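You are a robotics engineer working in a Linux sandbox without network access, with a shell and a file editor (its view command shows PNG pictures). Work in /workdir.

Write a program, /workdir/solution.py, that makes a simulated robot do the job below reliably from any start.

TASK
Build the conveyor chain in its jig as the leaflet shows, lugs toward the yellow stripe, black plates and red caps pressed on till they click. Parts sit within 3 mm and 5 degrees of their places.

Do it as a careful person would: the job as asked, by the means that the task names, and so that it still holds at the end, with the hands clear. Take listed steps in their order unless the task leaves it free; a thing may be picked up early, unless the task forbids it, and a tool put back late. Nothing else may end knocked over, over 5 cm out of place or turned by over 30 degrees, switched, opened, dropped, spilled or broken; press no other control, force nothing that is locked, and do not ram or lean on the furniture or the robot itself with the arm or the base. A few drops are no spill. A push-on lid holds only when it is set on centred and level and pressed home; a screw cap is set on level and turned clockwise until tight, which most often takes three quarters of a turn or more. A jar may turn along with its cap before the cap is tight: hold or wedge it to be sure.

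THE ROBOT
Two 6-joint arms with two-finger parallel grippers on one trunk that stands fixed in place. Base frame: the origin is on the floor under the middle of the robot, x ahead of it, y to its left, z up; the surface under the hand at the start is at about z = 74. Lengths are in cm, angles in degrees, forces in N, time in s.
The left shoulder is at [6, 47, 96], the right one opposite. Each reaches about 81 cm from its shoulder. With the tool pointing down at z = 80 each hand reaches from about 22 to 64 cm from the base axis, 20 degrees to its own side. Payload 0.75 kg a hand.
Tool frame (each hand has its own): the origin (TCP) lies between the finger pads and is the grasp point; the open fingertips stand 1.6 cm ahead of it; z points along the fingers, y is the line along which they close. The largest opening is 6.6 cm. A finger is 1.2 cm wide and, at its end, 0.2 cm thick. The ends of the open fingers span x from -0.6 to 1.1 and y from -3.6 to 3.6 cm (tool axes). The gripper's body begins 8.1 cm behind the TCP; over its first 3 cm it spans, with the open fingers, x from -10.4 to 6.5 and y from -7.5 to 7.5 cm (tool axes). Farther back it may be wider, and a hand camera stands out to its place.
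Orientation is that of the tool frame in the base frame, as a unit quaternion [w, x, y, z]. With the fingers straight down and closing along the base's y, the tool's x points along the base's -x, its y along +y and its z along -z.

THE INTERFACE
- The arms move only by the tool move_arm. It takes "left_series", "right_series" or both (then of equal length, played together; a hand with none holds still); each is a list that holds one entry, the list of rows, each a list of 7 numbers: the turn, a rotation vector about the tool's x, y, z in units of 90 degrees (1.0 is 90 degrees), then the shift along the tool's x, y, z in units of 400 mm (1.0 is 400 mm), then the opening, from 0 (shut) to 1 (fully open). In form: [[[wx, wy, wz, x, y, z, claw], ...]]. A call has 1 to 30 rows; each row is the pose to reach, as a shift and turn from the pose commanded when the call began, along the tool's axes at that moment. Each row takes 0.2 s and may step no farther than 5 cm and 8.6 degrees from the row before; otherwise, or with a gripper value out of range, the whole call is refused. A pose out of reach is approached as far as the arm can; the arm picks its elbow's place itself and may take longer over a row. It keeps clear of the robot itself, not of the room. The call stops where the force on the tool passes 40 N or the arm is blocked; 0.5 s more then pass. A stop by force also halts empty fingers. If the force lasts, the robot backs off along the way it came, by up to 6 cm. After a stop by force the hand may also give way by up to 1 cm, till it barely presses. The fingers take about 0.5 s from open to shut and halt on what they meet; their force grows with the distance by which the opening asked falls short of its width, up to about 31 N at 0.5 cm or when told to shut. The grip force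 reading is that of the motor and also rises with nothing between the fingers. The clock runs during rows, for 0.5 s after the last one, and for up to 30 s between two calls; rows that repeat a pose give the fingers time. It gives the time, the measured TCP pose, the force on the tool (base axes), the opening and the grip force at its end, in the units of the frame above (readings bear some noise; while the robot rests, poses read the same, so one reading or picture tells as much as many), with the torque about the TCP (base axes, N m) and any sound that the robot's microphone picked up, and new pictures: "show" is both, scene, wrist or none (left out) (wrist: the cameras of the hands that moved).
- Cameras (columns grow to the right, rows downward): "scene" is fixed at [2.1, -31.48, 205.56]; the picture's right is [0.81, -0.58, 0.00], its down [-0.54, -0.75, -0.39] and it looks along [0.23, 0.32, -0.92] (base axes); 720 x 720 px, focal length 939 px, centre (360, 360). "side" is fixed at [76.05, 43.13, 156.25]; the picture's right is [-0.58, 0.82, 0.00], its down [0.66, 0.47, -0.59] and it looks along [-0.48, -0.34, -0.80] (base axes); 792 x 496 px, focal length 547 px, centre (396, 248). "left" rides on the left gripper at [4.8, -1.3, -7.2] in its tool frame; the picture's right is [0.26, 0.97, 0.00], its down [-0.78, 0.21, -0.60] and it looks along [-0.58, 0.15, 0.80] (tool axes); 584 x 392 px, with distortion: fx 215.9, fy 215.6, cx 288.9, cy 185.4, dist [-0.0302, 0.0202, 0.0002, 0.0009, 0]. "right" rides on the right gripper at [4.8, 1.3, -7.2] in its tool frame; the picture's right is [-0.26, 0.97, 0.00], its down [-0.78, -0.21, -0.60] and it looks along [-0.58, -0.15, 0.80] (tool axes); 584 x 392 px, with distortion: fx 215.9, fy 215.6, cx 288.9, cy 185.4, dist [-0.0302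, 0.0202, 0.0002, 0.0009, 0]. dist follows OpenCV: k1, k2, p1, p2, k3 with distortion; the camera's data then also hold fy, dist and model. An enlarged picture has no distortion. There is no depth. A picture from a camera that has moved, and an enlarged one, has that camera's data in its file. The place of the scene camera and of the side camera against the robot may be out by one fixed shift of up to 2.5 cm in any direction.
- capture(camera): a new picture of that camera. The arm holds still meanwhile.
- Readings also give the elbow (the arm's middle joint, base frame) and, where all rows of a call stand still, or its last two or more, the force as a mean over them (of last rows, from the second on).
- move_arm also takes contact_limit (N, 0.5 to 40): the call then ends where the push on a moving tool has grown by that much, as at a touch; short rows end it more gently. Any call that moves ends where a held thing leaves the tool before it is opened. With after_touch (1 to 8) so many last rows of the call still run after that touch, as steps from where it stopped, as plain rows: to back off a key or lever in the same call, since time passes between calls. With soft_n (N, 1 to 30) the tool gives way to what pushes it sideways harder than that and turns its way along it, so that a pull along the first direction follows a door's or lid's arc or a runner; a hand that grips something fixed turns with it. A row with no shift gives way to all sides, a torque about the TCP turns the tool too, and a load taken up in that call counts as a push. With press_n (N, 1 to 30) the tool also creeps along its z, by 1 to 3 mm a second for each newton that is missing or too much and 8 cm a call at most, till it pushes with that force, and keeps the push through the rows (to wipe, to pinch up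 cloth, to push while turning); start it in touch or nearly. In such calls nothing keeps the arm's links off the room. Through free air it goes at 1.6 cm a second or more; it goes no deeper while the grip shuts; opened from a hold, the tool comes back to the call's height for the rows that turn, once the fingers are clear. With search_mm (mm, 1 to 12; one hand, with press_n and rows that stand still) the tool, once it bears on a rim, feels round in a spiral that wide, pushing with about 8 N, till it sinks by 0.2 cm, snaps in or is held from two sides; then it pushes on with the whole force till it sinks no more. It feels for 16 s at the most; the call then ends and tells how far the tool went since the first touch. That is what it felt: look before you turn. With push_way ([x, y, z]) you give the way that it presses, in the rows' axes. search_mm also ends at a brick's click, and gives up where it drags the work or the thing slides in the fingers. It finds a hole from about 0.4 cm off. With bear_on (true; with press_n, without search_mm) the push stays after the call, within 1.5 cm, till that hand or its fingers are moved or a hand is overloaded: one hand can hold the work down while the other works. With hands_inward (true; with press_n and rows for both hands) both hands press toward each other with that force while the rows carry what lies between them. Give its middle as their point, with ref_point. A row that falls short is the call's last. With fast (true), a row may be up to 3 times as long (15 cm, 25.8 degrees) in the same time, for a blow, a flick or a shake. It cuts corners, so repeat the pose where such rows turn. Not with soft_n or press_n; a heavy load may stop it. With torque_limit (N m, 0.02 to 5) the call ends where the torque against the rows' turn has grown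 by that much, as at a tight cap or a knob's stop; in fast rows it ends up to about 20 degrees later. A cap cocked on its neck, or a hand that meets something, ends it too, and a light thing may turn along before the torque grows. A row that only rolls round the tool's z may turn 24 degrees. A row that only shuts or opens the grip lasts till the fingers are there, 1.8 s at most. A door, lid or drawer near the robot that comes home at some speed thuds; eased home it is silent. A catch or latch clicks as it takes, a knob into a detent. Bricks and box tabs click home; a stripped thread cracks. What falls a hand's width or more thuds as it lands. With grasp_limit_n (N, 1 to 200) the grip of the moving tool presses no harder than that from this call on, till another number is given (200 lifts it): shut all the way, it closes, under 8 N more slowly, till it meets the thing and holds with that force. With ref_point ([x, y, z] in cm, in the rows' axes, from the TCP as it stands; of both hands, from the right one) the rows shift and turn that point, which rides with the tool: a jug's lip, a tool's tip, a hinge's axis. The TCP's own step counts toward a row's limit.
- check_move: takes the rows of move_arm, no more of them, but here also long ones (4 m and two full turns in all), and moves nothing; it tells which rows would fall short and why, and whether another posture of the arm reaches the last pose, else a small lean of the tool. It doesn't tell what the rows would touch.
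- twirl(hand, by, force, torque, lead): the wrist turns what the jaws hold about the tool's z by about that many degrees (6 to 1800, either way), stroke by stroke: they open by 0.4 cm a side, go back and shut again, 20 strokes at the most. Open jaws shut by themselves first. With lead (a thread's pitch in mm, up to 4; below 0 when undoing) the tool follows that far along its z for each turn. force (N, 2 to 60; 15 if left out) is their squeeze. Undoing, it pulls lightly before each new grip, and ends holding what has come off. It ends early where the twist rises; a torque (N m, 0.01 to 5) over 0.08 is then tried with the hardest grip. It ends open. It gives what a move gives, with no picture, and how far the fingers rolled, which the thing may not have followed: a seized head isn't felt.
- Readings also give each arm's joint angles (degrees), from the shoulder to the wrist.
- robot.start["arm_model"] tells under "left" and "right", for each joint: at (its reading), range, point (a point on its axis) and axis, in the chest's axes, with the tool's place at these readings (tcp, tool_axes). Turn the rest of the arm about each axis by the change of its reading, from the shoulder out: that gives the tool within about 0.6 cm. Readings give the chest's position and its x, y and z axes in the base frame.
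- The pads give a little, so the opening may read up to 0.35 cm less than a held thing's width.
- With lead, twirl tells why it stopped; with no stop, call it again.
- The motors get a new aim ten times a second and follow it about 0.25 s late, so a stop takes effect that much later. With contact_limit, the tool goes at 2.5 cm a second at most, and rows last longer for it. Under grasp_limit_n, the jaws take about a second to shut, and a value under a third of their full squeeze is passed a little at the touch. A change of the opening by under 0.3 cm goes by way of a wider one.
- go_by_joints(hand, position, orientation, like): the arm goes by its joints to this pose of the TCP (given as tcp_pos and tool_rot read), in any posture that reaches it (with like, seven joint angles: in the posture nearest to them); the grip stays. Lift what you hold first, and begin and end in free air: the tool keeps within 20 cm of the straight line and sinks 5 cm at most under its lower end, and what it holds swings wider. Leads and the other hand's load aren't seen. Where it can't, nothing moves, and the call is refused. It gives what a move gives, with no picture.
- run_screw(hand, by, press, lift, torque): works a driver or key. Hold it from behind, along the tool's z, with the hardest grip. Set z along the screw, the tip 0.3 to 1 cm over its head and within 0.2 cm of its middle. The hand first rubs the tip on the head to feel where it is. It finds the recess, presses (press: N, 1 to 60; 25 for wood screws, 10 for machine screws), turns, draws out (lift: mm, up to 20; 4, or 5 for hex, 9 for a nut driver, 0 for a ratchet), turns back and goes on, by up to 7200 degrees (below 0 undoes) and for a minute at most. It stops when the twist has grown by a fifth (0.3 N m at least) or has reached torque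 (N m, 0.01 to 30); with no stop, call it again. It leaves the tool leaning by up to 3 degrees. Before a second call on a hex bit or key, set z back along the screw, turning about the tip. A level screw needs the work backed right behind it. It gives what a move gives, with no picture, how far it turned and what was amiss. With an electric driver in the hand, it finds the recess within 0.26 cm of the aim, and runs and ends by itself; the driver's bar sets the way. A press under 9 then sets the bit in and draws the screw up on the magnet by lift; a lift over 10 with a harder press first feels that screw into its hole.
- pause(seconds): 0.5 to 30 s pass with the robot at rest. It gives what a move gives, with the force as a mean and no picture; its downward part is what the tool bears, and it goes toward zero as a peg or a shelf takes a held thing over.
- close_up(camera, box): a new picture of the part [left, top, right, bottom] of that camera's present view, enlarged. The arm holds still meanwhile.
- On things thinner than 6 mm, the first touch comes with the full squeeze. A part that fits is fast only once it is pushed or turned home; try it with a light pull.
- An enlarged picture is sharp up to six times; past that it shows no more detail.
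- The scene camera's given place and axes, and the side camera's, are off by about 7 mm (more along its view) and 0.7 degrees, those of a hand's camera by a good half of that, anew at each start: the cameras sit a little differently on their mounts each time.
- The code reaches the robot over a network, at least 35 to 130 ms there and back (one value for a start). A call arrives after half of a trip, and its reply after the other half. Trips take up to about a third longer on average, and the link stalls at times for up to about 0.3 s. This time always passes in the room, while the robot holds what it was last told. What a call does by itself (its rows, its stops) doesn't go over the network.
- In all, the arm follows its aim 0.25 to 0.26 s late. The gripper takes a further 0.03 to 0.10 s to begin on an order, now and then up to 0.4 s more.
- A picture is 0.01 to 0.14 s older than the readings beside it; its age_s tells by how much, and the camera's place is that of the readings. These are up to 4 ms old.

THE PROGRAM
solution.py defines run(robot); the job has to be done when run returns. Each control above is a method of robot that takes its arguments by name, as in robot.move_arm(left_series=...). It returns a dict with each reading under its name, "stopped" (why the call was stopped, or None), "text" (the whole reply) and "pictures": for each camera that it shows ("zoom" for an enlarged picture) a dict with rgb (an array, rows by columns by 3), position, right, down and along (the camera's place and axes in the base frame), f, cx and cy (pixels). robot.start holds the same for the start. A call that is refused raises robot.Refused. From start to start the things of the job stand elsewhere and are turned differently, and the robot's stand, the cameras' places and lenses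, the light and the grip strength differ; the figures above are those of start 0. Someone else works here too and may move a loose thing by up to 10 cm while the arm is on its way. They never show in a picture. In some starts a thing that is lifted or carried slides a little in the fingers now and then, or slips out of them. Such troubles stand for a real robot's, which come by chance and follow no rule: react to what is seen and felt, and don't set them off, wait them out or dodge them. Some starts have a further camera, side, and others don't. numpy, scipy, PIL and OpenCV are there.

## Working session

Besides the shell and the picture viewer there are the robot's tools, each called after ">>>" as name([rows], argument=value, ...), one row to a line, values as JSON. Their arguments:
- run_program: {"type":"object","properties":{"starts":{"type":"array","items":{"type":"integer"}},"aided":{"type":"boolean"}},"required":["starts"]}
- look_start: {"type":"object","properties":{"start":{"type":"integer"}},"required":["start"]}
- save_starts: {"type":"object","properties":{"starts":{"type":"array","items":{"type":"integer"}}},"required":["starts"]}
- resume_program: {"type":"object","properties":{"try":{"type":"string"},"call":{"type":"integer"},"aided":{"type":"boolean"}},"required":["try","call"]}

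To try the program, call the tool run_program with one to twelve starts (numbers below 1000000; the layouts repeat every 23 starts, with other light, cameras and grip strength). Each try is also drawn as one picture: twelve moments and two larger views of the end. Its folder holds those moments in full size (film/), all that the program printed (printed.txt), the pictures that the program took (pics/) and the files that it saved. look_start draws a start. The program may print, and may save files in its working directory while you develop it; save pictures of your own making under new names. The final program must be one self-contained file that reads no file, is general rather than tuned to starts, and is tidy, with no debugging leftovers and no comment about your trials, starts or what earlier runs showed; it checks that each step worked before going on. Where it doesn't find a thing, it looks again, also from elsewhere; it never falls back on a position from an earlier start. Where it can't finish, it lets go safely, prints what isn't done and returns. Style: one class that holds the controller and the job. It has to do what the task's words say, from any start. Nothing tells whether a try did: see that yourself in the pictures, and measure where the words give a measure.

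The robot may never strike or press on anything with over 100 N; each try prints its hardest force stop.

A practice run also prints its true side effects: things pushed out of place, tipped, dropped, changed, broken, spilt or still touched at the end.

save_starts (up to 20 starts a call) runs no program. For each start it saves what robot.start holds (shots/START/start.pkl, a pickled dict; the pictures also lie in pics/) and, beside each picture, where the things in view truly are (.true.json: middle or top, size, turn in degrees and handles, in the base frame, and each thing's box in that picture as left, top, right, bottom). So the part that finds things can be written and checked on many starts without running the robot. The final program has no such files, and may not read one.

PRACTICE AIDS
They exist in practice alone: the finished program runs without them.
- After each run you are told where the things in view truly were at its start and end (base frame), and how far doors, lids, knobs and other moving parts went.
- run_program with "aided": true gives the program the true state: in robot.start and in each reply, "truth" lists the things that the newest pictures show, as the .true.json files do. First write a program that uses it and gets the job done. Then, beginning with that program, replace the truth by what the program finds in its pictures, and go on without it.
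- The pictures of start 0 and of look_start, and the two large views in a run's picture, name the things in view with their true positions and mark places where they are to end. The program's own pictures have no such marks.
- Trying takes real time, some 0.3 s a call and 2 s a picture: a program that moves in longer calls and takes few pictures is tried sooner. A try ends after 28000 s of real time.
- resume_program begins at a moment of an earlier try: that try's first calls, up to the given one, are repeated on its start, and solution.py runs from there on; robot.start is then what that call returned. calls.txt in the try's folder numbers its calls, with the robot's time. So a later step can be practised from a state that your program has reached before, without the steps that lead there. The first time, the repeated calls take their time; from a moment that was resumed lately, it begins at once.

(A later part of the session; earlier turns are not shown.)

```bash
cd /workdir && cat src/40_fit.py src/45_search.py
```

```text
# ---------------------------------------------------------------- fitting models to pictures

def new_picture(shot, camera):
    """An undistorted picture whose camera has the given pose."""
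    rgb = cv2.GaussianBlur(shot["rgb"].astype(np.float32), (0, 0), 0.7)
    return SimpleNamespace(rgb=rgb, f=shot["f"], centre=np.array([shot["cx"], shot["cy"]]) - 0.5,
                           size=np.array(rgb.shape[1::-1]), camera=camera)


def camera_of(shot):
    axes = np.array([shot["right"], shot["down"], shot["along"]]).T
    return pose(shot["position"], Rotation.from_matrix(axes).as_matrix())


def project(picture, points):
    local = (np.asarray(points) - picture.camera[:3, 3]) @ picture.camera[:3, :3]
    return local[..., :2] / np.maximum(local[..., 2:], 0.1) * picture.f + picture.centre


def sample(image, pixels):
    pixels = pixels.astype(np.float32)
    return cv2.remap(image, pixels[..., 0], pixels[..., 1], cv2.INTER_LINEAR, borderMode=cv2.BORDER_REPLICATE)


def hidden(points, eye, solids, margin):
    """Which points have a solid, grown by the margin, between them and the eye."""
    out = np.zeros(len(points), bool)
    for planes, _ in solids:
        start = points @ planes[:, :3].T + planes[:, 3] - margin
        rate = planes[:, :3] @ eye + planes[:, 3] - margin - start
        cross = -start / np.where(np.abs(rate) < 1e-9, 1e-9, rate)
        enter = np.where(rate < 0, cross, 0).max(1, initial=0)
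        leave = np.where(rate >= 0, cross, 1).min(1, initial=1)
        out |= enter < leave
    return out


def all_edges(shape, eye):
    """Points, tangents, outward directions, cues and lifts of a shape's edges, seen from an eye in its frame."""
    points, tangent, face, other = (shape.edges[:, k:k + 3] for k in (0, 3, 6, 9))
    sight = unit(eye - points)
    facing = ((sight * face).sum(1) > 0).astype(int) + ((sight * other).sum(1) > 0)
    cues = np.choose(facing, [NONE, shape.edges[:, 12], shape.edges[:, 13]])
    parts = [(points, tangent, np.cross(tangent, face), cues, shape.edges[:, 14])]
    axis, radius = shape.rods[:, :3], shape.rods[:, 3:4]
    level = (eye - axis) * [1, 1, 0]
    lean = np.minimum(radius / (norm(level, axis=1, keepdims=True) + 1e-9), 1)
    for side in (-1, 1):
        out = unit(level) * lean + side * np.cross(UP, unit(level)) * np.sqrt(1 - lean ** 2)
        parts.append((axis + out * radius, np.tile(UP, (len(axis), 1)), out,
                      shape.rods[:, 4] * (lean[:, 0] < 0.5), np.zeros(len(axis))))
    return [np.concatenate(column) for column in zip(*parts)]


def visible_edges(shape, frame, picture, hiders=()):
    """The edge samples of a shape that show in a picture, with their pixels and outward normals."""
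    eye = picture.camera[:3, 3]
    own_eye = carry(inv(frame), eye)
    own, tangent, out, cues, lift = all_edges(shape, own_eye)
    points = carry(frame, own)
    pixels = project(picture, points)
    index = np.flatnonzero((cues > 0) & (pixels > 3).all(1) & (pixels < picture.size - 4).all(1))
    index = index[~hidden(own[index] + np.outer(lift[index], UP), own_eye, shape.solids, -0.02)]
    index = index[~hidden(points[index], eye, hiders, 0.06)]
    along = unit(project(picture, carry(frame, own[index] + 0.01 * tangent[index])) - pixels[index])
    away = project(picture, carry(frame, own[index] + 0.01 * out[index])) - pixels[index]
    normals = along[:, ::-1] * [1, -1]
    normals *= np.where((normals * away).sum(1) < 0, -1, 1)[:, None]
    return SimpleNamespace(index=index, points=points[index], pixels=pixels[index], normals=normals,
                           cues=cues[index].astype(int))


def edge_worth(inner, outer, cues):
    """The size of a colour step, and from 0 to 1 how well it suits the cue."""
    size = norm(outer - inner, axis=-1)
    change = np.log((outer + 12) / (inner + 12))
    contrast = norm(change, axis=-1)
    agreement = np.where(cues == ANY, 1, (change * CUES[cues]).sum(-1) / (contrast + 1e-6))
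    worth = np.clip(agreement * 3, 0, 1) * contrast ** 2 / (contrast ** 2 + 0.01) * size ** 2 / (size ** 2 + 30)
    return size, worth


def edges_near(picture, seen, reach):
    """For each sample, the offsets along its normal and the worth of the best few edges within reach."""
    steps = np.arange(-reach - 2, reach + 3)
    line = seen.pixels[:, None] + steps[None, :, None] * seen.normals[:, None]
    along = (seen.normals[:, ::-1] * [1, -1])[:, None]
    profile = sum(sample(picture.rgb, line + k * along) for k in (-1.2, 0, 1.2)) / 3
    size, worth = edge_worth(profile[:, :-2], profile[:, 2:], seen.cues[:, None])
    before, here, after = size[:, :-2], size[:, 1:-1], size[:, 2:]
    worth = worth[:, 1:-1] * ((here >= before) & (here > after))
    offsets = steps[2:-2] + np.clip(0.5 * (after - before) / np.maximum(2 * here - before - after, 1e-6), -0.5, 0.5)
    best = np.argsort(-worth, axis=1)[:, :5]
    return np.take_along_axis(offsets, best, 1), np.take_along_axis(worth, best, 1)


def edge_rates(picture, seen, pivot):
    """Pixels by which each sample moves along its normal for a unit turn about the pivot or a unit shift."""
    local = (seen.points - picture.camera[:3, 3]) @ picture.camera[:3, :3]
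    rate = np.c_[seen.normals, -(seen.normals * local[:, :2]).sum(1) / local[:, 2]] * picture.f / local[:, 2:]
    rate = rate @ picture.camera[:3, :3].T
    return np.c_[np.cross(seen.points - pivot, rate), rate]


def fit(shape, guess, pictures, doubt, reach=8, hiders=(), pivot=None, start=None):
    """Moves a shape from the guess, which has the given doubt about the pivot, onto the pictures' edges.

    Gives its pose, the share of its visible edges that were found, their count, and the information
    that the pictures hold about the pose.
    """
    pivot = guess[:3, 3] if pivot is None else pivot
    frame = guess if start is None else start
    prior = inv(doubt)
    found = SimpleNamespace(pose=frame, score=0.0, count=0, information=np.zeros((6, 6)))
    for width in (reach, max(reach // 2, 3), 3):
        views = [(picture, visible_edges(shape, frame, picture, hiders)) for picture in pictures]
        views = [(picture, seen) for picture, seen in views if len(seen.index)]
        if not views:
            return found
        at = carry(frame @ inv(guess), pivot)
        so_far = np.r_[gap(frame, guess)[:3], at - pivot]
        offsets, worth = map(np.vstack, zip(*[edges_near(picture, seen, width) for picture, seen in views]))
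        rates = np.vstack([edge_rates(picture, seen, at) for picture, seen in views])
        step = np.zeros(6)
        for blur in np.geomspace(width / 2, max(width / 8, 0.7), 8):
            misses = offsets - (rates @ step)[:, None]
            votes = worth ** 2 * np.exp(-0.5 * (misses / blur) ** 2)
            votes /= votes.sum(1, keepdims=True) + 0.15
            noise = EDGE_NOISE ** 2 + blur ** 2
            information = rates.T @ (rates * votes.sum(1)[:, None]) / noise
            step = np.linalg.solve(information + prior, rates.T @ (votes * offsets).sum(1) / noise - prior @ so_far)
        frame = nudged(frame, step, at)
    hits = (worth * np.exp(-0.5 * ((offsets - (rates @ step)[:, None]) / 1.1) ** 2)).max(1)
    return SimpleNamespace(pose=frame, score=float(hits.mean()), count=len(hits), information=information)


def slide(shape, guess, picture, reach, hiders=(), yaws=(0,)):
    """The guess, turned by one of the yaws and slid across the view by up to reach pixels, where it suits best."""
    stride = max(1.5, reach / 14)
    soft = cv2.GaussianBlur(picture.rgb, (0, 0), 0.5 * stride)
    ticks = np.arange(-reach, reach + 0.1, stride)
    shifts = np.stack(np.meshgrid(ticks, ticks), -1).reshape(-1, 2)
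    best, frame = -1.0, guess
    for yaw in yaws:
        turned = nudged(guess, np.r_[UP * np.radians(yaw), 0, 0, 0], guess[:3, 3])
        seen = visible_edges(shape, turned, picture, hiders)
        if len(seen.index) < 10:
            continue
        some = slice(None, None, len(seen.index) // 160 + 1)
        spots, across = seen.pixels[some, None] + shifts, seen.normals[some, None] * stride
        worth = edge_worth(sample(soft, spots - across), sample(soft, spots + across), seen.cues[some, None])[1]
        scores = (worth ** 2).mean(0) * (1 - 0.1 * (shifts ** 2).sum(1) / reach ** 2)
        if scores.max() > best:
            best = scores.max()
            middle = seen.pixels.mean(0) - picture.centre
            rays = unit(np.c_[[middle, middle + shifts[scores.argmax()]], [picture.f] * 2]) @ picture.camera[:3, :3].T
            frame = nudged(turned, np.r_[np.cross(*rays), 0, 0, 0], picture.camera[:3, 3])
    return frame


# ---------------------------------------------------------------- searching pictures for outlines

def new_template(height, scale, swing, *lines):
    """Level lines, each (corners, cue), to be sought at that many pixels a cm, turned by up to `swing` either way."""
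    shape = new_shape()
    for corners, cue in lines:
        add_rim(shape, corners, 0, (cue, cue), 7 / scale)
    points = shape.edges[:, :3] * scale
    radius = norm(points, axis=1).max()
    yaws = np.linspace(-swing, swing, int(np.radians(swing) * radius * 0.8) + 1, endpoint=False)
    return SimpleNamespace(height=height, scale=scale, yaws=yaws, points=points, margin=int(radius) + 2,
                           normals=np.degrees(np.arctan2(shape.edges[:, 10], shape.edges[:, 9])),
                           cues=shape.edges[:, 12].astype(int))


def search(template, picture, area, least):
    """Yields the likely poses of an outline within an area of the table, best first."""
    border = template.margin / template.scale
    ticks = [np.arange(low - border, high + border, 1 / template.scale) for low, high in area.T]
    pixels = project(picture, np.stack(np.broadcast_arrays(ticks[0][:, None], ticks[1], TABLE + template.height), -1))
    in_view = ((pixels > 0) & (pixels < picture.size - 1)).all(-1)
    plan = cv2.GaussianBlur(sample(picture.rgb, pixels), (0, 0), 0.7)
    grid = np.indices(in_view.shape)[::-1].transpose(1, 2, 0)
    maps = {}
    for sector, across in enumerate(circle(1.2, 12)[:, 1::-1]):
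        for cue in set(template.cues):
            maps[sector, cue] = edge_worth(sample(plan, grid - across), sample(plan, grid + across), cue)
    strongest = np.max([size for size, _ in maps.values()], axis=0) + 1e-6
    for key, (size, worth) in maps.items():
        worth = (worth * np.clip(size / strongest * 4 - 2.5, 0, 1) * in_view).astype(np.float32)
        maps[key] = np.pad(cv2.GaussianBlur(cv2.dilate(worth, np.ones((3, 3))), (0, 0), 1.0), template.margin)
    best, best_yaw = np.zeros((2, *in_view.shape), np.float32)
    for yaw in template.yaws:
        total = np.zeros_like(best)
        spots = np.rint(carry(pose(yaw=yaw), template.points)).astype(int) + template.margin
        for (row, column, _), normal, cue in zip(spots, template.normals, template.cues):
            total += maps[round((normal + yaw) / 30) % 12, cue][row:row + len(ticks[0]), column:column + len(ticks[1])]
        best_yaw[total > best] = yaw
        best = np.maximum(best, total)
    best /= len(template.points)
    while best.max() > least:
        row, column = np.unravel_index(best.argmax(), best.shape)
        yield pose((ticks[0][row], ticks[1][column], TABLE), yaw=best_yaw[row, column])
        cv2.circle(best, (int(column), int(row)), max(12, template.margin // 2), 0, -1)
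```

```bash
cd /workdir && cat src/50_arm.py src/55_kinds.py src/60_class.py
```

```text
# ---------------------------------------------------------------- arm geometry

DOWN = np.diag([-1.0, 1.0, -1.0])
JOINT_AXES = np.eye(3)[[2, 1, 1, 2, 1, 2]]
JOINT_LIMITS = np.array([[-120, -12, 19, -120, 18, -168], [120, 78, 150, 120, 120, 168]])
JOINT_STIFFNESS = np.array([43.0, 265, 227, 10, 37, 10]) * 100 * np.pi / 180
JOINT_FRICTION = np.array([0.2, 0.87, 0.4, 0.28, 0.28, 0.28])
JOINT_LAG = np.array([0.0, -0.75, 0.35, -0.15, -0.3, 0.0])

# How the fingers' true pose differs from the readings: joint offsets, an offset at the tool,
# a shift of the shoulder, and a rest that changes as the arm moves.
OFFSETS, AT_TOOL, AT_BASE, REST = slice(0, 6), slice(6, 12), slice(12, 15), slice(15, 21)
ERROR_SPREAD = np.r_[np.radians([3, 1, 1, 2.5, 2, 2.5]), np.radians([0.4] * 3), [0.15] * 3, 2.5, 2.5, 1.5,
                     np.radians([0.3] * 3), [0.15] * 3]


def read_tool(reply, side):
    return pose(reply[side + "_tcp_pos"], Rotation.from_quat(np.roll(reply[side + "_tool_rot"], -1)).as_matrix())


def new_arm(side, start):
    model = start["arm_model"][side]
    points = np.array([model["point"][k] for k in (1, 3, 5)] + [model["tcp"]])
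    upper, fore, hand = norm(np.diff(points, axis=0), axis=1)
    arm = SimpleNamespace(side=side, sign=np.sign(points[0, 1]), shoulder=points[0] + start["chest position"],
                          lengths=(0, upper, fore, 0, hand, 0), aim=read_tool(start, side), lag=JOINT_LAG.copy(),
                          opening=FULL_OPENING, width=start[side + "_grip_width"], held=None,
                          errors=np.zeros(len(ERROR_SPREAD)), doubt=np.diag(ERROR_SPREAD ** 2), parked=False)
    arm.errors[AT_TOOL][3] = 0.3
    arm.joints = joints_at(arm, arm.aim)
    arm.mount = inv(arm.aim) @ camera_of(start["pictures"][side])
    arm.eye = shifted(arm.mount, -arm.errors[AT_TOOL][3:])
    return arm


def tool_at(arm, joints):
    frame = pose(arm.shoulder)
    for axis, angle, length in zip(JOINT_AXES, np.radians(joints), arm.lengths):
        frame[:3, :3] = frame[:3, :3] @ turn(axis * angle)
        frame[:3, 3] += frame[:3, 2] * length
    return frame


def joints_at(arm, tools):
    """Joint angles in degrees for one or many tool poses. Out of reach the elbow is straight."""
    _, upper, fore, _, hand, _ = arm.lengths
    x, y, z = (tools[..., :3, 3] - hand * tools[..., :3, 2] - arm.shoulder).reshape(-1, 3).T
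    waist = np.arctan2(y, x)
    elbow = np.arccos(np.clip((x * x + y * y + z * z - upper ** 2 - fore ** 2) / (2 * upper * fore), -1, 1))
    shoulder = np.arctan2(np.hypot(x, y), z) - np.arctan2(fore * np.sin(elbow), upper + fore * np.cos(elbow))
    forearm = Rotation.from_euler("ZY", np.c_[waist, shoulder + elbow]).as_matrix()
    wrist = (forearm.transpose(0, 2, 1) @ tools[..., :3, :3].reshape(-1, 3, 3)).transpose(1, 2, 0)
    angles = np.c_[waist, shoulder, elbow, np.arctan2(wrist[1, 2], wrist[0, 2]),
                   np.arccos(np.clip(wrist[2, 2], -1, 1)), np.arctan2(wrist[2, 1], -wrist[2, 0])]
    return np.degrees(angles).reshape(*tools.shape[:-2], 6)


def true_tool(arm, errors=None):
    """Where the fingers are, by the joint readings and what is known of their errors."""
    errors = arm.errors if errors is None else errors
    tool = tool_at(arm, arm.joints + np.degrees(errors[OFFSETS])) @ nudged(np.eye(4), errors[AT_TOOL], np.zeros(3))
    return shifted(nudged(tool, errors[REST], tool[:3, 3]), errors[AT_BASE])


def joints_for(arm, tools):
    """The joint readings at which the fingers truly have these poses."""
    tools = np.array(tools)
    tools[..., :3, 3] -= arm.errors[AT_BASE] + arm.errors[REST][3:]
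    tools[..., :3, :3] = turn(-arm.errors[REST][:3]) @ tools[..., :3, :3]
    tools = tools @ inv(nudged(np.eye(4), arm.errors[AT_TOOL], np.zeros(3)))
    return joints_at(arm, tools) - np.degrees(arm.errors[OFFSETS])


def error_rates(arm):
    """How the fingers turn and shift with each of the errors."""
    tool = true_tool(arm)
    return np.array([gap(true_tool(arm, arm.errors + step), tool) for step in np.eye(len(arm.errors)) * 1e-4]).T * 1e4


def run_up(arm):
    """Degrees a cm for each joint in a descent that moves them all while the fingertips go straight down."""
    rates = error_rates(arm)[:, OFFSETS]
    rates = rates[3:] + np.cross(rates[:3].T, true_tool(arm)[:3, 2] * FINGERTIP).T
    ways = np.radians([0.6, 0, 0.9, 0, 0, 1.0])
    ways[[1, 3, 4]] = np.linalg.solve(rates[:, [1, 3, 4]], -UP - rates @ ways)
    return np.clip(np.degrees(ways), -5, 5)


def learn(arm, tool, information):
    """Kalman update of the errors from the fingers' pose as a picture gave it."""
    rates = error_rates(arm)
    before = rates @ arm.doubt @ rates.T
    gain = arm.doubt @ rates.T @ inv(before)
    for _ in range(3):
        arm.errors += gain @ gap(tool, true_tool(arm))
    arm.doubt -= gain @ (before - inv(inv(before) + information)) @ gain.T


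def forget(arm, way):
    """Lets the local rest of the errors fade after the joints have gone that many degrees."""
    keep = np.ones(len(arm.errors))
    keep[REST] = np.exp(-(way + 0.5) / 30)
    arm.errors *= keep
    arm.doubt = arm.doubt * np.outer(keep, keep) + np.diag((1 - keep ** 2) * ERROR_SPREAD ** 2)


def rows_for(arm, aims):
    steps = [inv(arm.aim) @ aim for aim in aims]
    return [np.r_[turn_of(step[:3, :3]) * 2 / np.pi, step[:3, 3] / 40, arm.opening / FULL_OPENING].tolist()
            for step in steps]


def line(start, goal):
    """Poses along the straight way from start to goal."""
    step = gap(goal, start)
    count = int(max(norm(step[3:]), np.degrees(norm(step[:3])) / 3)) + 1
    return [nudged(start, step * (k + 1) / count, start[:3, 3]) for k in range(count)]


# ---------------------------------------------------------------- the kinds of parts and their seats

def new_kind(name, shape, turns, holds=(), level=0.0, entries=(), clicks=False):
    """A kind of thing, which looks the same at the yaws in `turns`.

    A hold is (gripped point, height of the fingertips, yaw of the hand, width, cost), and gives grasps that lean
    about the line of the grip. `level` is the height of the seated part's underside over the jig's top, and
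    `entries` are the heights at which it must be lined up on its way down.
    """
    grasps = []
    for (point, low, yaw, width, cost), flip, lean in product(holds, (0, 180), np.radians(range(-48, 49, 8))):
        depth = (point[2] - low - 0.5 * abs(np.sin(lean))) / np.cos(lean)
        tool = pose(point, DOWN @ turn((0, lean, 0)), yaw + flip) @ pose(UP * (depth - FINGERTIP))
        grasps.append(SimpleNamespace(tool=tool, width=width, cost=cost + 6 * lean ** 2, flush=low == 0,
                                      steady=cost < 3 and abs(lean) < 0.6))
    corners = np.vstack([corners for _, corners in shape.solids])
    return SimpleNamespace(name=name, shape=shape, turns=np.array([pose(yaw=yaw) for yaw in turns]), grasps=grasps,
                           corners=corners, radius=norm(corners[:, :2], axis=1).max(), height=corners[:, 2].max(),
                           level=level, entries=entries, clicks=clicks)


ROUND = range(0, 360, 20)
PIN_TOP, NECK_TOP, POST_TOP = 3.7, 2.4, 2.0
PIN_LINK = new_kind("pin link", pin_link_shape(), (0, 180), level=-SHEET, entries=[0],
                    holds=[((0, 0, 1.0), 0.8, 90, 5.86, 0), ((0, 0, 0.2), 0, 0, 2.39, 3)]
                    + [((ENDS[1], 0, 1.8), 0.7, yaw, 0.78, 4) for yaw in (0, 45, 90, 135)])
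BUSH_LINK = new_kind("bush link", bush_link_shape(), (0, 180), level=0, entries=[PIN_TOP, POST_TOP],
                     holds=[((ENDS[1], 0, 1.0), 0.6, 90, 1.48, 0), ((0, 0, 0.2), 0, 0, 2.39, 2.5)]
                     + [((ENDS[1], 0, 1.0), 0.6, yaw, 1.48, 1.5) for yaw in (50, 130)])
ROLLER = new_kind("roller", roller_shape(), ROUND, level=SHEET, entries=[PIN_TOP, NECK_TOP],
                  holds=[((0, 0, 0.6), 0.3, 0, 2.86, 0)])
BLACK_PLATE = new_kind("black plate", black_plate_shape(), (0, 180), level=2.0, entries=[PIN_TOP, NECK_TOP],
                       holds=[((x, 0, 0.2), low, 0, 2.39, 2 * x + 1 + 2 * low) for x in (0, 1.1, 2.2)
                              for low in (0, -0.25, -0.5)], clicks=True)
LUG_PLATE = new_kind("lug plate", lug_plate_shape(), (0,), level=2.4, entries=[PIN_TOP],
                     holds=[((0, 2.015, 1.0), 0.6, 0, 0.33, 0), ((0, 2.015, 0.8), 0.4, 90, 2.76, 1.5)])
CAP = new_kind("cap", cap_shape(), ROUND, level=2.8, entries=[PIN_TOP], holds=[((0, 0, 0.45), 0.2, 0, 1.5, 0)],
               clicks=True)
TRAY = new_kind("tray", tray_shape(), (0, 180))
KINDS = (PIN_LINK, BUSH_LINK, ROLLER, BLACK_PLATE, LUG_PLATE, CAP, TRAY)

# The leaflet's steps in their order, with the chain's joints numbered from 0 to 5 along the jig.
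INNER, OUTER = ([0, 1], [2, 3], [4, 5]), ([1, 2], [3, 4])


def new_seat(kind, joints):
    """A place in the chain, with the heights of the tops that a part has to get over on its way there."""
    stands = {PIN_TOP: any(0 < joint < 5 for joint in joints), POST_TOP: 0 in joints or 5 in joints}
    return SimpleNamespace(kind=kind, joints=joints, entries=[top for top in kind.entries if stands.get(top, True)])


SEATS = [new_seat(kind, joints) for kind, places in (
    (PIN_LINK, OUTER), (BUSH_LINK, INNER), (ROLLER, [[k] for k in range(6)]), (BLACK_PLATE, INNER),
    (LUG_PLATE, OUTER), (CAP, [[k] for k in range(1, 5)])) for joints in places]

JIG = jig_shape()
TABLE_TOP = block_solids(oblong(-200, 200, -200, 200), 0, TABLE)
JIG_TEMPLATE = new_template(JIG_HEIGHT, 3, 180, (oblong(-16, 16, -2.975, 2.1), BLUE),
                            (oblong(-15.54, 15.54, 2.1, 2.958), YELLOW))
LEAFLET_TEMPLATE = new_template(0, 1.5, 25, ([(0, 21.1), (0, -21.1)], LIGHT), ([(8, 22), (0, 21.1)], LIGHT),
                                ([(0, -21.1), (8, -22)], LIGHT))
# Outlines to search for, the share of each that must show, and the kinds that it may turn out to be.
SOUGHT = ((new_template(0.4, 4, 90, (TRAY_OUTLINE, LIGHT)), 0.65, [TRAY]),
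          (new_template(0.6, 12, 0, (circle(0.78, 12)[:, :2], RED)), 0.78, [CAP]),
          (new_template(1.5, 10, 0, (circle(1.45, 12)[:, :2], LIGHT), (circle(0.78, 12)[::-1, :2], LIGHT)), 0.8,
           [ROLLER]),
          (new_template(0.7, 8, 90, (OUTLINE, DARK)), 0.68, [BUSH_LINK, BLACK_PLATE]),
          (new_template(0.7, 8, 90, (OUTLINE, ANY)), 0.8, [PIN_LINK, LUG_PLATE]),
          (new_template(1.0, 8, 90, (OUTLINE, ANY), *[(circle(0.44, 6)[:, :2] + (x, 0), ANY) for x in ENDS * 2]), 0.7,
           [LUG_PLATE]))


def resting(kind, frame, play):
    """A measured pose, set level if it nearly is, and then down on the table if that is within the play."""
    if tilt_of(frame) > (2 if kind is BLACK_PLATE or kind is LUG_PLATE else 4):
        return frame
    frame = pose(frame[:3, 3], yaw=yaw_of(frame))
    if frame[2, 3] < TABLE + play and play:
        frame[2, 3] = TABLE
    return frame


# ---------------------------------------------------------------- the robot at work

CARRY_LEVEL = TABLE + 12.5
SLACKS = (1.6, 0.7)
DETOUR = 4.0
FEELERS = np.vstack([np.zeros((2, 3)), circle(0.08, 4), circle(0.15, 5)])


class ChainBuilder:
    """Finds the parts with the hand cameras and sets them into the jig one by one."""

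    def __init__(self, robot):
        self.robot = robot
        self.arms = [new_arm(side, robot.start) for side in ("left", "right")]
        self.jig = None
        self.clicks = 0
        self.loose = []
        self.leaflet = []
        self.axes = np.c_[(np.arange(6) - 2.5) * PITCH, np.zeros(6)]
        self.built = []

    # ------------------------------------------------------------ moving

    def send(self, arm, aims):
        """Plays the commanded poses as rows and takes the readings at their end."""
        reply = self.robot.move_arm(**{arm.side + "_series": [rows_for(arm, aims)]})
        joints = joints_at(arm, read_tool(reply, arm.side))
        forget(arm, norm(joints - arm.joints))
        arm.aim, arm.joints, arm.width = aims[-1], joints, reply[arm.side + "_grip_width"]
        self.clicks += "click" in reply["text"]
        if reply["stopped"] or "out of reach" in reply["text"]:
            arm.aim = tool_at(arm, joints)
            raise RuntimeError(f"the {arm.side} arm stopped: {reply['stopped'] or 'out of reach'}")

    def drive(self, arm, commands, pace=4.0, tail=()):
        """Runs through the commanded joint angles at about `pace` cm a row, and then through the tail row by row."""
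        commands = np.vstack([joints_at(arm, arm.aim), commands])
        aims = [tool_at(arm, joints) for joints in commands]
        steps = np.array([gap(after, before) for before, after in zip(aims, aims[1:])])
        rows = np.maximum(norm(steps[:, 3:], axis=1) / pace, np.degrees(norm(steps[:, :3], axis=1)) / 7.5)
        marks = np.r_[0, np.cumsum(rows + 1e-6)]
        ticks = np.linspace(0, marks[-1], int(marks[-1]) + 2)[1:]
        commands = np.array([np.interp(ticks, marks, one) for one in commands.T]).T
        aims = [tool_at(arm, joints) for joints in [*commands, *tail]]
        for first in range(0, len(aims), 23):
            self.send(arm, aims[first:first + 23])

    def led(self, arm, wanted):
        """The commands that take the joints along a path: each joint is led by its friction."""
        if (wanted[:, 2] < 9).any():
            raise RuntimeError(f"the {arm.side} arm cannot reach that far")
        ways = np.diff(np.vstack([arm.joints, wanted]), axis=0)
        return wanted + arm.lag + JOINT_FRICTION * np.clip(ways / 0.1, -1, 1)

    def follow(self, arm, path, pace=4.0, push=0.0):
        """Goes along true poses and ends pushing down with `push` N."""
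        commands = self.led(arm, joints_for(arm, path))
        if push:
            commands = np.vstack([commands, commands[-1] - push * error_rates(arm)[5, OFFSETS] / JOINT_STIFFNESS])
        self.drive(arm, commands, pace)

    def move(self, arm, goal, pace=2.0, push=0.0):
        self.follow(arm, line(true_tool(arm), goal), pace, push)

    def land(self, arm, goal, touches=False):
        """Comes down on a pose with every joint in motion, so that friction leaves the same lag each time."""
        wanted, ways = joints_for(arm, goal), run_up(arm)
        onto = self.led(arm, np.linspace(arm.joints, wanted - ways, 4)[1:])
        last = wanted + arm.lag + JOINT_FRICTION * np.sign(ways)
        shares = (0.8, 0.65, 0.52, 0.4, 0.27, 0.13, 0) if touches else (0.6, 0.3, 0.1, 0)
        self.drive(arm, onto, 2.0, [onto[-1]] + [last - share * ways for share in shares])
        miss = gap(goal, true_tool(arm)) * ([0, 0, 1, 1, 1, 0] if touches else 1)
        if not touches or true_tool(arm)[2, 3] - goal[2, 3] < 0.7:
            short = joints_for(arm, nudged(true_tool(arm), miss, goal[:3, 3])) - arm.joints
            arm.lag += (0.6 if touches else 0.8) * short / max(1, np.abs(short).max() / 1.5)
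        return norm(miss * [2, 2, 2, 1, 1, 0.5])

    def rub(self, arm):
        """Rubs a lightly pressed part to and fro with the wrist while the waist sweeps it across."""
        beats = np.arange(1, 29) * np.pi / 2
        swings = np.outer(np.sin(beats / 7), [0.55, 0, 0, 0, 0, 0.55]) + np.outer(np.sin(beats), [0, 0, 0, 0, 1.6, 0])
        self.send(arm, [tool_at(arm, joints) for joints in joints_at(arm, arm.aim) + swings])

    def settle(self, arm, goal, within=0.06, tries=4):
        """Works the hand onto a pose in free air."""
        for _ in range(tries):
            if self.land(arm, goal) < within:
                return

    def travel(self, arm, goal):
        """Goes up, swings over everything on the table and comes down to the goal."""
        for other in self.arms:
            if other is not arm:
                self.park(other)
        arm.parked = False
        self.swing(arm, goal)

    def swing(self, arm, goal):
        here = true_tool(arm)
        up, over = (shifted(end, UP * max(CARRY_LEVEL - end[2, 3], 0)) for end in (here, goal))
        shares = np.linspace(0, 1, 25)[1:]
        first, last = joints_at(arm, np.array([up, over]))
        across = [tool_at(arm, first + (last - first) * share) for share in shares]
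        for tool, share in zip(across, shares):
            tool[2, 3] = up[2, 3] + (over[2, 3] - up[2, 3]) * share
        rise = line(here, up) if up[2, 3] > here[2, 3] else []
        fall = line(over, goal) if over[2, 3] > goal[2, 3] else []
        arm.lag = JOINT_LAG.copy()
        self.follow(arm, rise + across + fall)

    def free(self, arm):
        """Lifts a hand off whatever it met, and takes its commanded pose from the readings if the two have parted."""
        with suppress(RuntimeError):
            self.send(arm, [shifted(arm.aim, UP * rise) for rise in range(1, 7)])
        aim = tool_at(arm, arm.joints + JOINT_LAG - JOINT_FRICTION * [0, 1, 1, 0, -1, 0])
        if norm(gap(aim, arm.aim) * [20, 20, 20, 1, 1, 1]) > 1.2:
            arm.aim = aim

    def park(self, arm):
        if not arm.parked:
            self.swing(arm, pose((32, 40 * arm.sign, TABLE + 24), DOWN))
            arm.parked = True

    def set_opening(self, arm, opening):
        opening = float(np.clip(opening, 0, FULL_OPENING))
        if opening != arm.opening:
            arm.opening = opening
            self.send(arm, [arm.aim])

    # ------------------------------------------------------------ looking

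    def snap(self, arm, box):
        """An enlarged picture from a hand's camera, with the camera where it is believed to be."""
        shot = self.robot.close_up(camera=arm.side, box=[int(edge) for edge in box])["pictures"]["zoom"]
        arm.joints = joints_at(arm, camera_of(shot) @ inv(arm.mount))
        return new_picture(shot, true_tool(arm) @ arm.eye)

    def look(self, arm, points, margin=0.0):
        """A picture that holds the given points, with a margin in cm around them."""
        whole = new_picture(self.robot.start["pictures"][arm.side], true_tool(arm) @ arm.eye)
        pixels = project(whole, np.reshape(points, (-1, 1, 3)) + circle(margin, 8)).reshape(-1, 2)
        low = np.clip(pixels.min(0), 0, whole.size - 40)
        return self.snap(arm, [*low, *np.clip(pixels.max(0), low + 40, whole.size)])

    def in_hand(self, arm):
        """The solids of a hand and of what it holds."""
        tool = true_tool(arm)
        solids = solids_at(fingers_shape(arm.width), tool)
        return solids + (solids_at(arm.held.kind.shape, tool @ arm.held.grip) if arm.held else [])

    def find_fingers(self, arm):
        """Learns where the camera sits against the fingers."""
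        corners = [finger_point(4, side, 0, 1, rise) for side in (-1, 1) for rise in (-1, 3.5)]
        guess, doubt = np.eye(4), spread(0.3, 0.4)
        for opening in (1.5, 4.0):
            self.set_opening(arm, opening)
            picture = self.look(arm, carry(true_tool(arm), corners), 0.5)
            picture.camera = arm.eye
            shape = fingers_shape(arm.width)
            found = fit(shape, guess, [picture], doubt, 20, start=slide(shape, guess, picture, picture.f / 9))
            if found.score < 0.6:
                return False
            guess, doubt = found.pose, inv(inv(doubt) + found.information)
        arm.eye = inv(guess) @ arm.eye
        return True

    def seat_pose(self, seat):
        """Where a part belongs in the jig, by the axes of the chain's joints as they were last seen."""
        ends = self.axes[seat.joints]
        along = ends[-1] - ends[0]
        return pose((*ends.mean(0), seat.kind.level), yaw=np.degrees(np.arctan2(along[1], along[0])))

    def assembly(self):
        """The jig with all that is built in it, as one shape."""
        shape = new_shape()
        add_shape(shape, JIG, np.eye(4))
        for seat in self.built:
            add_shape(shape, seat.kind.shape, self.seat_pose(seat))
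        return shape

    def locate(self, arm, picture):
        """Corrects the belief about the arm from a picture of the jig; tells whether the jig was made out."""
        shape, hiders, tool, rates = self.assembly(), self.in_hand(arm), true_tool(arm), error_rates(arm)
        doubt = rates @ arm.doubt @ rates.T
        found = fit(shape, self.jig, [picture], doubt, 12, hiders, tool[:3, 3])
        if found.score < 0.6:
            start = slide(shape, self.jig, picture, picture.f / 8, hiders, (-4, -2, 0, 2, 4))
            start = fit(shape, self.jig, [picture], doubt * 4, 24, hiders, tool[:3, 3], start).pose
            again = fit(shape, self.jig, [picture], doubt, 8, hiders, tool[:3, 3], start)
            found = max(found, again, key=lambda one: one.score)
        if found.score < 0.42:
            return False
        learn(arm, self.jig @ inv(found.pose) @ tool, found.information)
        picture.camera = true_tool(arm) @ arm.eye
        return True

    def look_at_jig(self, arm):
        return self.locate(arm, self.look(arm, carry(self.jig, [(-16, 0, 0), (16, 0, 0)]), 5))

    def view_pose(self, arm, spot, height, yaw):
        """A pose from which a spot on the table shows clear of the fingers; it leans where the spot is far."""
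        spot = np.array([*spot, TABLE])
        upright = pose(spot, DOWN, yaw) @ pose((0.24 * height - 3, 0, -height))
        axis = unit(np.cross(spot - arm.shoulder, UP))
        for lean in np.radians(sorted(range(-24, 45, 4), key=abs)):
            tool = nudged(upright, np.r_[axis * lean, 0, 0, 0], spot)
            tool[2, 3] = TABLE + height
            if (joints_for(arm, tool)[1:3] > (-5, 35)).all():
                break
        return tool

    def find_jig(self, arm):
        for spot in ((44, 6), (44, -14), (44, 26), (58, 6)):
            self.travel(arm, self.view_pose(arm, spot, 28, 0))
            picture = self.look(arm, (*spot, TABLE), 26)
            for guess in search(JIG_TEMPLATE, picture, WORK_AREA, 0.5):
                guess = shifted(guess, UP * JIG_HEIGHT)
                found = fit(JIG, guess, [picture], spread(3, 2), 16, self.in_hand(arm))
                found = fit(JIG, found.pose, [picture], spread(3, 2), 8, self.in_hand(arm))
                if found.score > 0.45:
                    if self.jig is None:
                        self.jig = pose(guess[:3, 3], yaw=yaw_of(found.pose))
                    learn(arm, self.jig @ inv(found.pose) @ true_tool(arm), inv(spread(1, 0.5)))
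                    return
        raise RuntimeError("the jig was not found")

    def calibrate(self, arm):
        """Learns the arm's errors by looking at the jig from several sides."""
        for spot in ((42, 30), (50, 18), (38, 6)):
            self.travel(arm, self.view_pose(arm, (spot[0], spot[1] * arm.sign), 14, 0))
            if self.find_fingers(arm):
                break
        else:
            raise RuntimeError(f"the {arm.side} fingers were not made out")
        self.set_opening(arm, FULL_OPENING)
        self.find_jig(arm)
        for along, height, yaw in ((4, 18, 0), (10, 13, 40), (-4, 13, -50), (8, 13, -140)):
            spot = self.jig[:2, 3] + (0, along * arm.sign)
            self.travel(arm, self.view_pose(arm, spot, height, yaw * arm.sign))
            self.look_at_jig(arm)
```

```bash
cd /workdir && cat src/65_scan.py src/70_plan.py src/75_handle.py src/80_job.py
```

```text
    # ------------------------------------------------------------ finding the parts

    def obstacles(self, but=None):
        """The solids of all that stands on the table."""
        solids = self.leaflet + solids_at(self.assembly(), self.jig)
        return sum((solids_at(thing.kind.shape, thing.pose) for thing in self.loose if thing is not but), solids)

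    def find_leaflet(self, arm):
        spot = self.jig[:2, 3] + (22, 0)
        self.travel(arm, self.view_pose(arm, spot, 32, -15 * arm.sign))
        picture = self.look(arm, (*spot, TABLE), 32)
        for frame in search(LEAFLET_TEMPLATE, picture, spot + [[-1, -1], [1, 1]], 0.6):
            self.leaflet = solids_at(leaflet_shape(), frame)
            return

    def identify(self, arm, kinds, guess):
        """Takes a close look at something seen, and notes it if it is one of the kinds."""
        picture = self.look(arm, carry(guess, kinds[0].corners), 1.2)
        hiders = self.in_hand(arm)
        tries = []
        for kind in kinds:
            for yaw in (0, 180) if kind is LUG_PLATE else (0,):
                found = fit(kind.shape, guess @ pose(yaw=yaw), [picture], spread(3, 0.8), 20, hiders)
                tries.append((fit(kind.shape, found.pose, [picture], spread(4, 0.8), 8, hiders), kind))
        found, kind = max(tries, key=lambda one: (one[0].score - 0.35) * one[0].count)
        if found.score > 0.52 and -1 < found.pose[2, 3] - TABLE < 3:
            self.loose.append(SimpleNamespace(kind=kind, pose=resting(kind, found.pose, 0.5), misses=[]))

    def scan(self, arm, spot, leeway=0.0):
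        """Looks over the table around a spot and notes the things there that are not known yet."""
        self.set_opening(arm, FULL_OPENING)
        self.travel(arm, self.view_pose(arm, spot, 32, 0))
        area = np.array(spot) + [[-11, -14], [11, 14]]
        area[0, 0] = max(area[0, 0], self.jig[0, 3] - 22.5)
        picture = self.look(arm, np.c_[oblong(*area.T.ravel()), [TABLE] * 4], 4)
        for template, least, kinds in SOUGHT:
            for guess in search(template, picture, area, least - leeway):
                middle = guess[None, :3, 3] + UP * 0.3
                known = [solid for thing in self.loose if (thing.kind is TRAY) == (kinds[0] is TRAY)
                         for solid in solids_at(thing.kind.shape, thing.pose)]
                if not hidden(middle, picture.camera[:3, 3], known + self.leaflet + solids_at(JIG, self.jig), 0.3)[0]:
                    self.identify(arm, kinds, guess)

    def survey(self, arm, leeway=0.0):
        """Scans an arm's half of the table."""
        for ahead, aside in ((-14, 12), (2, 12), (18, 12), (18, 36), (2, 36), (-14, 36)):
            self.scan(arm, self.jig[:2, 3] + (ahead, aside * arm.sign), leeway)

    def sight(self, arm, part):
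        """Measures a loose part's pose afresh; tells whether it is still there."""
        picture = self.look(arm, carry(part.pose, part.kind.corners), 1.5)
        shape, hiders = part.kind.shape, self.in_hand(arm)
        doubt = spread(3 if part.kind.radius > 2 else 0.5, 0.4)
        found = fit(shape, part.pose, [picture], doubt, 14, hiders)
        if found.score < 0.65:
            start = slide(shape, part.pose, picture, 60, hiders, (-5, 0, 5))
            start = fit(shape, start, [picture], doubt, 20, hiders).pose
            found = max(found, fit(shape, start, [picture], doubt, 8, hiders), key=lambda one: one.score)
        if found.score > 0.45:
            part.pose = resting(part.kind, found.pose, 0)
        return found.score > 0.45

    # ------------------------------------------------------------ choosing arm and grasp

    def strain(self, arm, tools):
        """A cost for each pose that grows toward the joints' limits and is infinite beyond them."""
        raised = np.array(tools)
        raised[..., 2, 3] = CARRY_LEVEL
        joints = joints_for(arm, [tools, raised])
        room = np.minimum(joints - JOINT_LIMITS[0], JOINT_LIMITS[1] - joints).min((0, -1))
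        return np.where(room > 0, 2 * np.exp(-np.abs(room) / 8), np.inf)

    def crowding(self, part, frame, slack):
        """A cost for each turn and grasp of a part at a pose, by how near the hand comes to other things."""
        edge = 18.5 + np.mean([arm.errors[AT_BASE][0] for arm in self.arms])
        solids = self.obstacles(part) + block_solids(oblong(-50, edge, -60, 60), 0, 83) + TABLE_TOP
        solids = [solid for solid in solids if clearance(frame[:3, 3], [solid]) < 17]
        costs = []
        for grasp in part.kind.grasps:
            points, needed = hand_points(min(grasp.width + slack, FULL_OPENING), grasp.width)
            points = np.array([carry(tool, points) for tool in frame @ part.kind.turns @ grasp.tool])
            costs.append(6 * np.maximum(1 - clearance(points + UP * 0.3, solids) / needed, 0).max(1) ** 2)
        return np.array(costs).T

    def free_spots(self, part):
        """Poses on the table, with room all round, at which a part could be set down."""
        spots = np.array([(*self.jig[:2, 3] + step, TABLE) for step in product(range(-15, 16, 3), range(-30, 31, 3))])
        room = clearance(spots - UP * 10, self.obstacles(part)) - part.kind.radius
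        keep = (room > min(3, room.max() - 1)) & (spots[:, 0] > 27)
        yaws = range(0, 360 // len(part.kind.turns), 30)
        return np.array([pose(spot, yaw=yaw) for spot in spots[keep] for yaw in yaws])

    def plan(self, part, seat):
        """The cheapest next move for a part: into its seat, or to a spot from which it can get there."""
        kind = part.kind
        tools = kind.turns[:, None] @ np.array([grasp.tool for grasp in kind.grasps])
        own = np.array([grasp.cost for grasp in kind.grasps])
        home = self.jig @ self.seat_pose(seat)
        at_home = self.crowding(part, home, 0.7) + [0 if grasp.steady else np.inf for grasp in kind.grasps]
        at_part = np.array([self.crowding(part, part.pose, slack) + 0.5 / slack for slack in SLACKS])
        for missed in part.misses:
            at_part += 3 * np.exp(-norm((part.pose @ tools - missed).reshape(*tools.shape[:2], -1), axis=-1))
        takes = [at_part + self.strain(arm, part.pose @ tools) + own for arm in self.arms]
        seats = [at_home + self.strain(arm, home @ tools) for arm in self.arms]
        goals, gives = home[None], [cost[None] for cost in seats]
        if min((take.min((0, 1)) + cost.min(0)).min() for take, cost in zip(takes, seats)) > DETOUR:
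            spots = self.free_spots(part)
            at_spots = [self.strain(arm, spots[:, None, None] @ tools) for arm in self.arms]
            onward = np.min([(there.min(1) + own + cost.min(0)).min(1) for there, cost in zip(at_spots, seats)], axis=0)
            onward += DETOUR + 0.02 * norm(spots[:, :3, 3] - home[:3, 3], axis=1)
            goals = np.vstack([goals, spots])
            gives = [np.vstack([give, there + onward[:, None, None]]) for give, there in zip(gives, at_spots)]
        totals = np.array([take.min((0, 1)) + give.min((0, 1)) for take, give in zip(takes, gives)])
        side, index = least_at(totals)
        slack, turned = least_at(takes[side][..., index])
        goal, goal_turned = least_at(gives[side][..., index])
        return SimpleNamespace(cost=totals.min(), arm=self.arms[side], part=part, grasp=kind.grasps[index],
                               slack=SLACKS[slack], turn=kind.turns[turned], goal=goals[goal],
                               goal_turn=kind.turns[goal_turned], seats=goal == 0)

    # ------------------------------------------------------------ handling a part

    def pick(self, plan):
        """Takes the part, over which the hand stands."""
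        arm, part, grasp = plan.arm, plan.part, plan.grasp
        tool = plan.turn @ grasp.tool
        top = min(part.kind.height - grasp.tool[2, 3] + FINGERTIP, 3) + 0.5
        self.settle(arm, shifted(part.pose @ tool, UP * max(top, 1.8)), 0.25)
        if not self.sight(arm, part):
            raise RuntimeError(f"the {part.kind.name} was lost from sight")
        arm.opening = min(grasp.width + plan.slack, FULL_OPENING)
        part.misses.append(part.pose @ tool)
        self.settle(arm, shifted(part.pose @ tool, UP * max(top, 1.2)), 0.1)
        self.land(arm, shifted(part.pose @ tool, -UP * 0.25 * grasp.flush), touches=True)
        before = true_tool(arm)
        if before[2, 3] > (part.pose @ tool)[2, 3] + 0.5:
            raise RuntimeError(f"the fingers did not get down around the {part.kind.name}")
        self.set_opening(arm, 0)
        if abs(arm.width + 0.15 - grasp.width) > 0.35 or arm.width < 0.03:
            self.set_opening(arm, grasp.width + plan.slack)
            raise RuntimeError(f"the fingers missed the {part.kind.name}")
        part.grip = inv(before) @ part.pose @ plan.turn
        part.grip[1, 3] = inv(grasp.tool)[1, 3]
        arm.held, part.grasp = part, grasp
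        self.move(arm, shifted(before, UP * 2.5))
        self.look_at_held(arm)

    def watch_held(self, arm, picture):
        """Measures how the held part sits in the fingers."""
        part, tool = arm.held, true_tool(arm)
        shape, guess = part.kind.shape, tool @ part.grip
        hiders, tips = solids_at(fingers_shape(arm.width), tool), carry(tool, UP)
        doubt = spread(2 if part.kind.radius > 2 else 1, 0.12)
        found = fit(shape, guess, [picture], doubt, 10, hiders, tips)
        for swing in (0, -10, 10, -20, 20, -35, 35):
            if found.score < 0.6:
                start = nudged(guess, np.r_[tool[:3, 1] * np.radians(swing), 0, 0, 0], tips)
                start = fit(shape, slide(shape, start, picture, 40, hiders), [picture], doubt * 9, 20, hiders).pose
                found = max(found, fit(shape, start, [picture], doubt, 8, hiders), key=lambda one: one.score)
        if found.score < 0.4:
            raise RuntimeError(f"the {part.kind.name} was not made out in the fingers")
        part.grip = inv(tool) @ found.pose

    def check_grip(self, arm):
        """Refuses a grip in which the part has turned or slid too far to be set in."""
        lean = np.degrees(np.arccos(-arm.held.grip[2, 2]))
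        slid = carry(inv(arm.held.grip), UP * FINGERTIP) - carry(arm.held.grasp.tool, UP * FINGERTIP)
        if lean > 40 or abs(arm.held.grip[1, 2]) > 0.2 or slid[2] > (0.22 if arm.held.grasp.flush else 0.65):
            raise RuntimeError(f"the {arm.held.kind.name} has slid in the fingers")

    def look_at_held(self, arm):
        self.watch_held(arm, self.look(arm, carry(true_tool(arm) @ arm.held.grip, arm.held.kind.corners), 1.5))

    def let_go(self, arm, slack=0.9):
        part, arm.held = arm.held, None
        part.pose, part.misses = true_tool(arm) @ part.grip, []
        self.set_opening(arm, arm.width + slack)

    def set_down(self, arm, goal):
        """Stands the held part on the table."""
        part = arm.held
        self.travel(arm, shifted(goal @ inv(part.grip), UP * 2.5))
        with suppress(RuntimeError):
            self.look_at_held(arm)
        self.settle(arm, shifted(goal @ inv(part.grip), UP * 0.5), 0.25, 2)
        self.land(arm, shifted(goal @ inv(part.grip), -UP * 0.15), touches=True)
        self.let_go(arm, 1.4)
        part.pose = goal

    def watch_seat(self, arm, seat, height):
        """Looks at a seat, and at the part held over it; measures the axes of the joints there."""
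        home = self.jig @ self.seat_pose(seat)
        points = carry(home, seat.kind.corners)
        picture = self.look(arm, [points, points + UP * (height - seat.kind.level)], 5.5 - 0.9 * seat.kind.radius)
        if arm.held:
            self.watch_held(arm, picture)
        if not self.locate(arm, picture):
            if not self.look_at_jig(arm):
                raise RuntimeError("the jig was not made out")
            picture.camera = true_tool(arm) @ arm.eye
        for joint in seat.joints:
            shape = self.assembly()
            shape.edges, shape.rods = (rows[(norm(rows[:, :2] - self.axes[joint], axis=1) < 0.76) & (rows[:, 2] > 1)]
                                       for rows in (shape.edges, shape.rods))
            found = fit(shape, self.jig, [picture], spread(0.001, [0.04, 0.04, 0.001]), 6, self.in_hand(arm))
            if found.score > 0.45 and found.count > 12:
                middle = np.array([(joint - 2.5) * PITCH, 0])
                seen = self.axes[joint] + (inv(self.jig) @ found.pose)[:2, 3]
                self.axes[joint] = np.clip(seen, middle - 0.2, middle + 0.2)
        return picture

    def over_seat(self, arm, seat, turned, height):
        """The pose of the hand at which its part is right over the seat, at a height from the jig's top."""
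        self.check_grip(arm)
        return shifted(self.jig @ self.seat_pose(seat) @ turned @ inv(arm.held.grip), UP * (height - seat.kind.level))

    def line_up(self, arm, seat, turned, height):
        for _ in range(4):
            self.settle(arm, self.over_seat(arm, seat, turned, height), 0.1)
            self.watch_seat(arm, seat, height)
            if norm(gap(self.over_seat(arm, seat, turned, height), true_tool(arm)) * [2, 2, 2, 1, 1, 0.4]) < 0.15:
                return

    def height_of(self, seat, frame):
        """How high over the jig's top the higher end of a part is."""
        ends = ENDS if len(seat.joints) > 1 else [0]
        return carry(inv(self.jig) @ frame, [(x, 0, 0) for x in ends])[:, 2].max()

    def enter(self, arm, seat, turned, entry):
        """Gets the held part over the top of a pin, post or bush, or over a pocket's rim."""
        pocket = seat.kind is PIN_LINK
        for attempt, aside in enumerate(FEELERS):
            self.land(arm, shifted(self.over_seat(arm, seat, turned, entry - (0.35 if pocket else 0.5)), aside), True)
            if pocket:
                self.rub(arm)
            self.watch_seat(arm, seat, entry)
            height = self.height_of(seat, true_tool(arm) @ arm.held.grip)
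            dbg('ENTRY', seat.kind.name, seat.joints, entry, attempt, 'h=%.2f' % height, fg(gap(inv(self.jig) @ true_tool(arm) @ arm.held.grip, self.seat_pose(seat) @ turned)), 'clicks', self.clicks)
            if height < entry - (0.1 if pocket or entry == NECK_TOP and seat.kind.clicks else 0.2):
                return
        raise RuntimeError(f"the {seat.kind.name} did not go on")

    def insert(self, arm, seat, turned):
        """Lowers the held part into its seat and lets go."""
        part, kind = arm.held, seat.kind
        self.travel(arm, self.over_seat(arm, seat, turned, seat.entries[0] + 2))
        self.look_at_jig(arm)
        self.watch_seat(arm, seat, seat.entries[0] + 2)
        self.line_up(arm, seat, turned, seat.entries[0] + 0.4)
        self.clicks = 0
        for entry in seat.entries:
            self.enter(arm, seat, turned, entry)
        for push in (4, 10, 16, 22, 28) if kind.clicks else (3,):
            height = self.height_of(seat, true_tool(arm) @ part.grip)
            self.move(arm, shifted(true_tool(arm), UP * (kind.level - height)), 0.7, push)
            self.watch_seat(arm, seat, kind.level)
            dbg('PUSH', push, 'h=%.2f' % self.height_of(seat, true_tool(arm) @ part.grip), 'clicks', self.clicks)
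            if self.clicks:
                break
        self.move(arm, true_tool(arm))
        self.let_go(arm)
        self.move(arm, shifted(true_tool(arm), UP * 3.5))
        self.set_opening(arm, FULL_OPENING)
        if not self.sight(arm, part):
            raise RuntimeError(f"the {kind.name} was not seen in its place")
        dbg('SEATED', kind.name, seat.joints, fmt(inv(self.jig) @ part.pose), (self.axes - np.c_[(np.arange(6) - 2.5) * PITCH, np.zeros(6)])[seat.joints].ravel())
        self.loose = [thing for thing in self.loose if thing is not part]
        self.built.append(seat)

    # ------------------------------------------------------------ the job

    def reaches(self, plan):
        """Asks the robot whether the hand gets to a part without meeting the robot's body."""
        arm = plan.arm
        aim = tool_at(arm, joints_for(arm, shifted(plan.part.pose @ plan.turn @ plan.grasp.tool, -UP * 0.7)))
        if aim[0, 3] > 32:
            return True
        reply = self.robot.check_move(**{arm.side + "_series": [rows_for(arm, [aim])]})
        return "body" not in reply["text"]

    def look_for(self, arm, part):
        """Forgets a part that is not where it was, and looks around there."""
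        self.loose = [thing for thing in self.loose if thing is not part]
        self.scan(arm, part.pose[:2, 3])

    def approach(self, seat):
        """Chooses a part for a seat and brings a hand over it; gives the plan once the part was seen there."""
        for _ in range(12):
            for leeway, arm in product((0, 0.1), self.arms):
                if not any(thing.kind is seat.kind for thing in self.loose):
                    self.survey(arm, leeway)
            plans = [self.plan(thing, seat) for thing in self.loose if thing.kind is seat.kind]
            plan = min(plans, key=lambda one: one.cost - 0.03 * one.part.pose[1, 3], default=None)
            if plan is None or plan.cost == np.inf:
                break
            dbg('PLAN', seat.kind.name, seat.joints, plan.arm.side, 'cost %.1f' % plan.cost, fmt(plan.part.pose), 'tool', fmt(plan.part.pose @ plan.turn @ plan.grasp.tool @ pose(axes=DOWN)), 'w', plan.grasp.width, plan.slack, plan.seats, fmt(plan.goal))
            arm, part, before = plan.arm, plan.part, plan.part.pose
            self.travel(arm, shifted(before @ plan.turn @ plan.grasp.tool, UP * 7))
            self.set_opening(arm, FULL_OPENING)
            if not self.sight(arm, part):
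                self.look_for(arm, part)
            elif not self.reaches(plan):
                part.misses.append(part.pose @ plan.turn @ plan.grasp.tool)
            elif norm(gap(part.pose, before) * [5, 5, 5, 1, 1, 1]) < 0.9:
                return plan
        return None

    def advance(self, seat):
        """Moves a part into the seat or nearer to it; tells whether there was one to move."""
        plan = self.approach(seat)
        if plan:
            self.pick(plan)
            if plan.seats:
                self.insert(plan.arm, seat, plan.goal_turn)
            else:
                self.set_down(plan.arm, plan.goal @ plan.goal_turn)
        return plan is not None

    def recover(self, arm):
        """Gets a hand clear after trouble, and puts down or looks for the part that it had."""
        part = arm.held
        self.free(arm)
        if part and arm.width > 0.15:
            spots = self.free_spots(part)
            spots = (spots[:, None] @ part.kind.turns).reshape(-1, 4, 4)
            tools = spots @ inv(part.grip)
            costs = self.strain(arm, tools) + 0.01 * norm(joints_for(arm, tools) - arm.joints, axis=1)
            self.set_down(arm, spots[costs.argmin()])
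        elif part:
            self.let_go(arm)
            self.look_for(arm, part)

    def fill(self, seat):
        """Tries until a seat holds its part; tells whether it does."""
        troubled = False
        for _ in range(10):
            try:
                for arm in self.arms:
                    if troubled and not arm.parked:
                        self.recover(arm)
                troubled = False
                if not self.advance(seat):
                    return False
                if any(seat is done for done in self.built):
                    return True
            except (RuntimeError, self.robot.Refused) as trouble:
                print(STATE['n'], f"Trying again: {trouble}.")
                troubled = True
        return False

    def work(self):
        for arm in self.arms[::-1]:
            self.calibrate(arm)
            if not self.leaflet:
                self.find_leaflet(arm)
            self.survey(arm)
        for thing in self.loose: dbg('FOUND', thing.kind.name, fmt(thing.pose))
        print([sum(t.kind is k for t in self.loose) for k in KINDS])
        for seat in SEATS:
            if not self.fill(seat):
                print(f"Not done: the {seat.kind.name} at joints {seat.joints} and all steps after it.")
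                break
        for arm in self.arms:
            self.park(arm)


def run(robot):
    ChainBuilder(robot).work()
```

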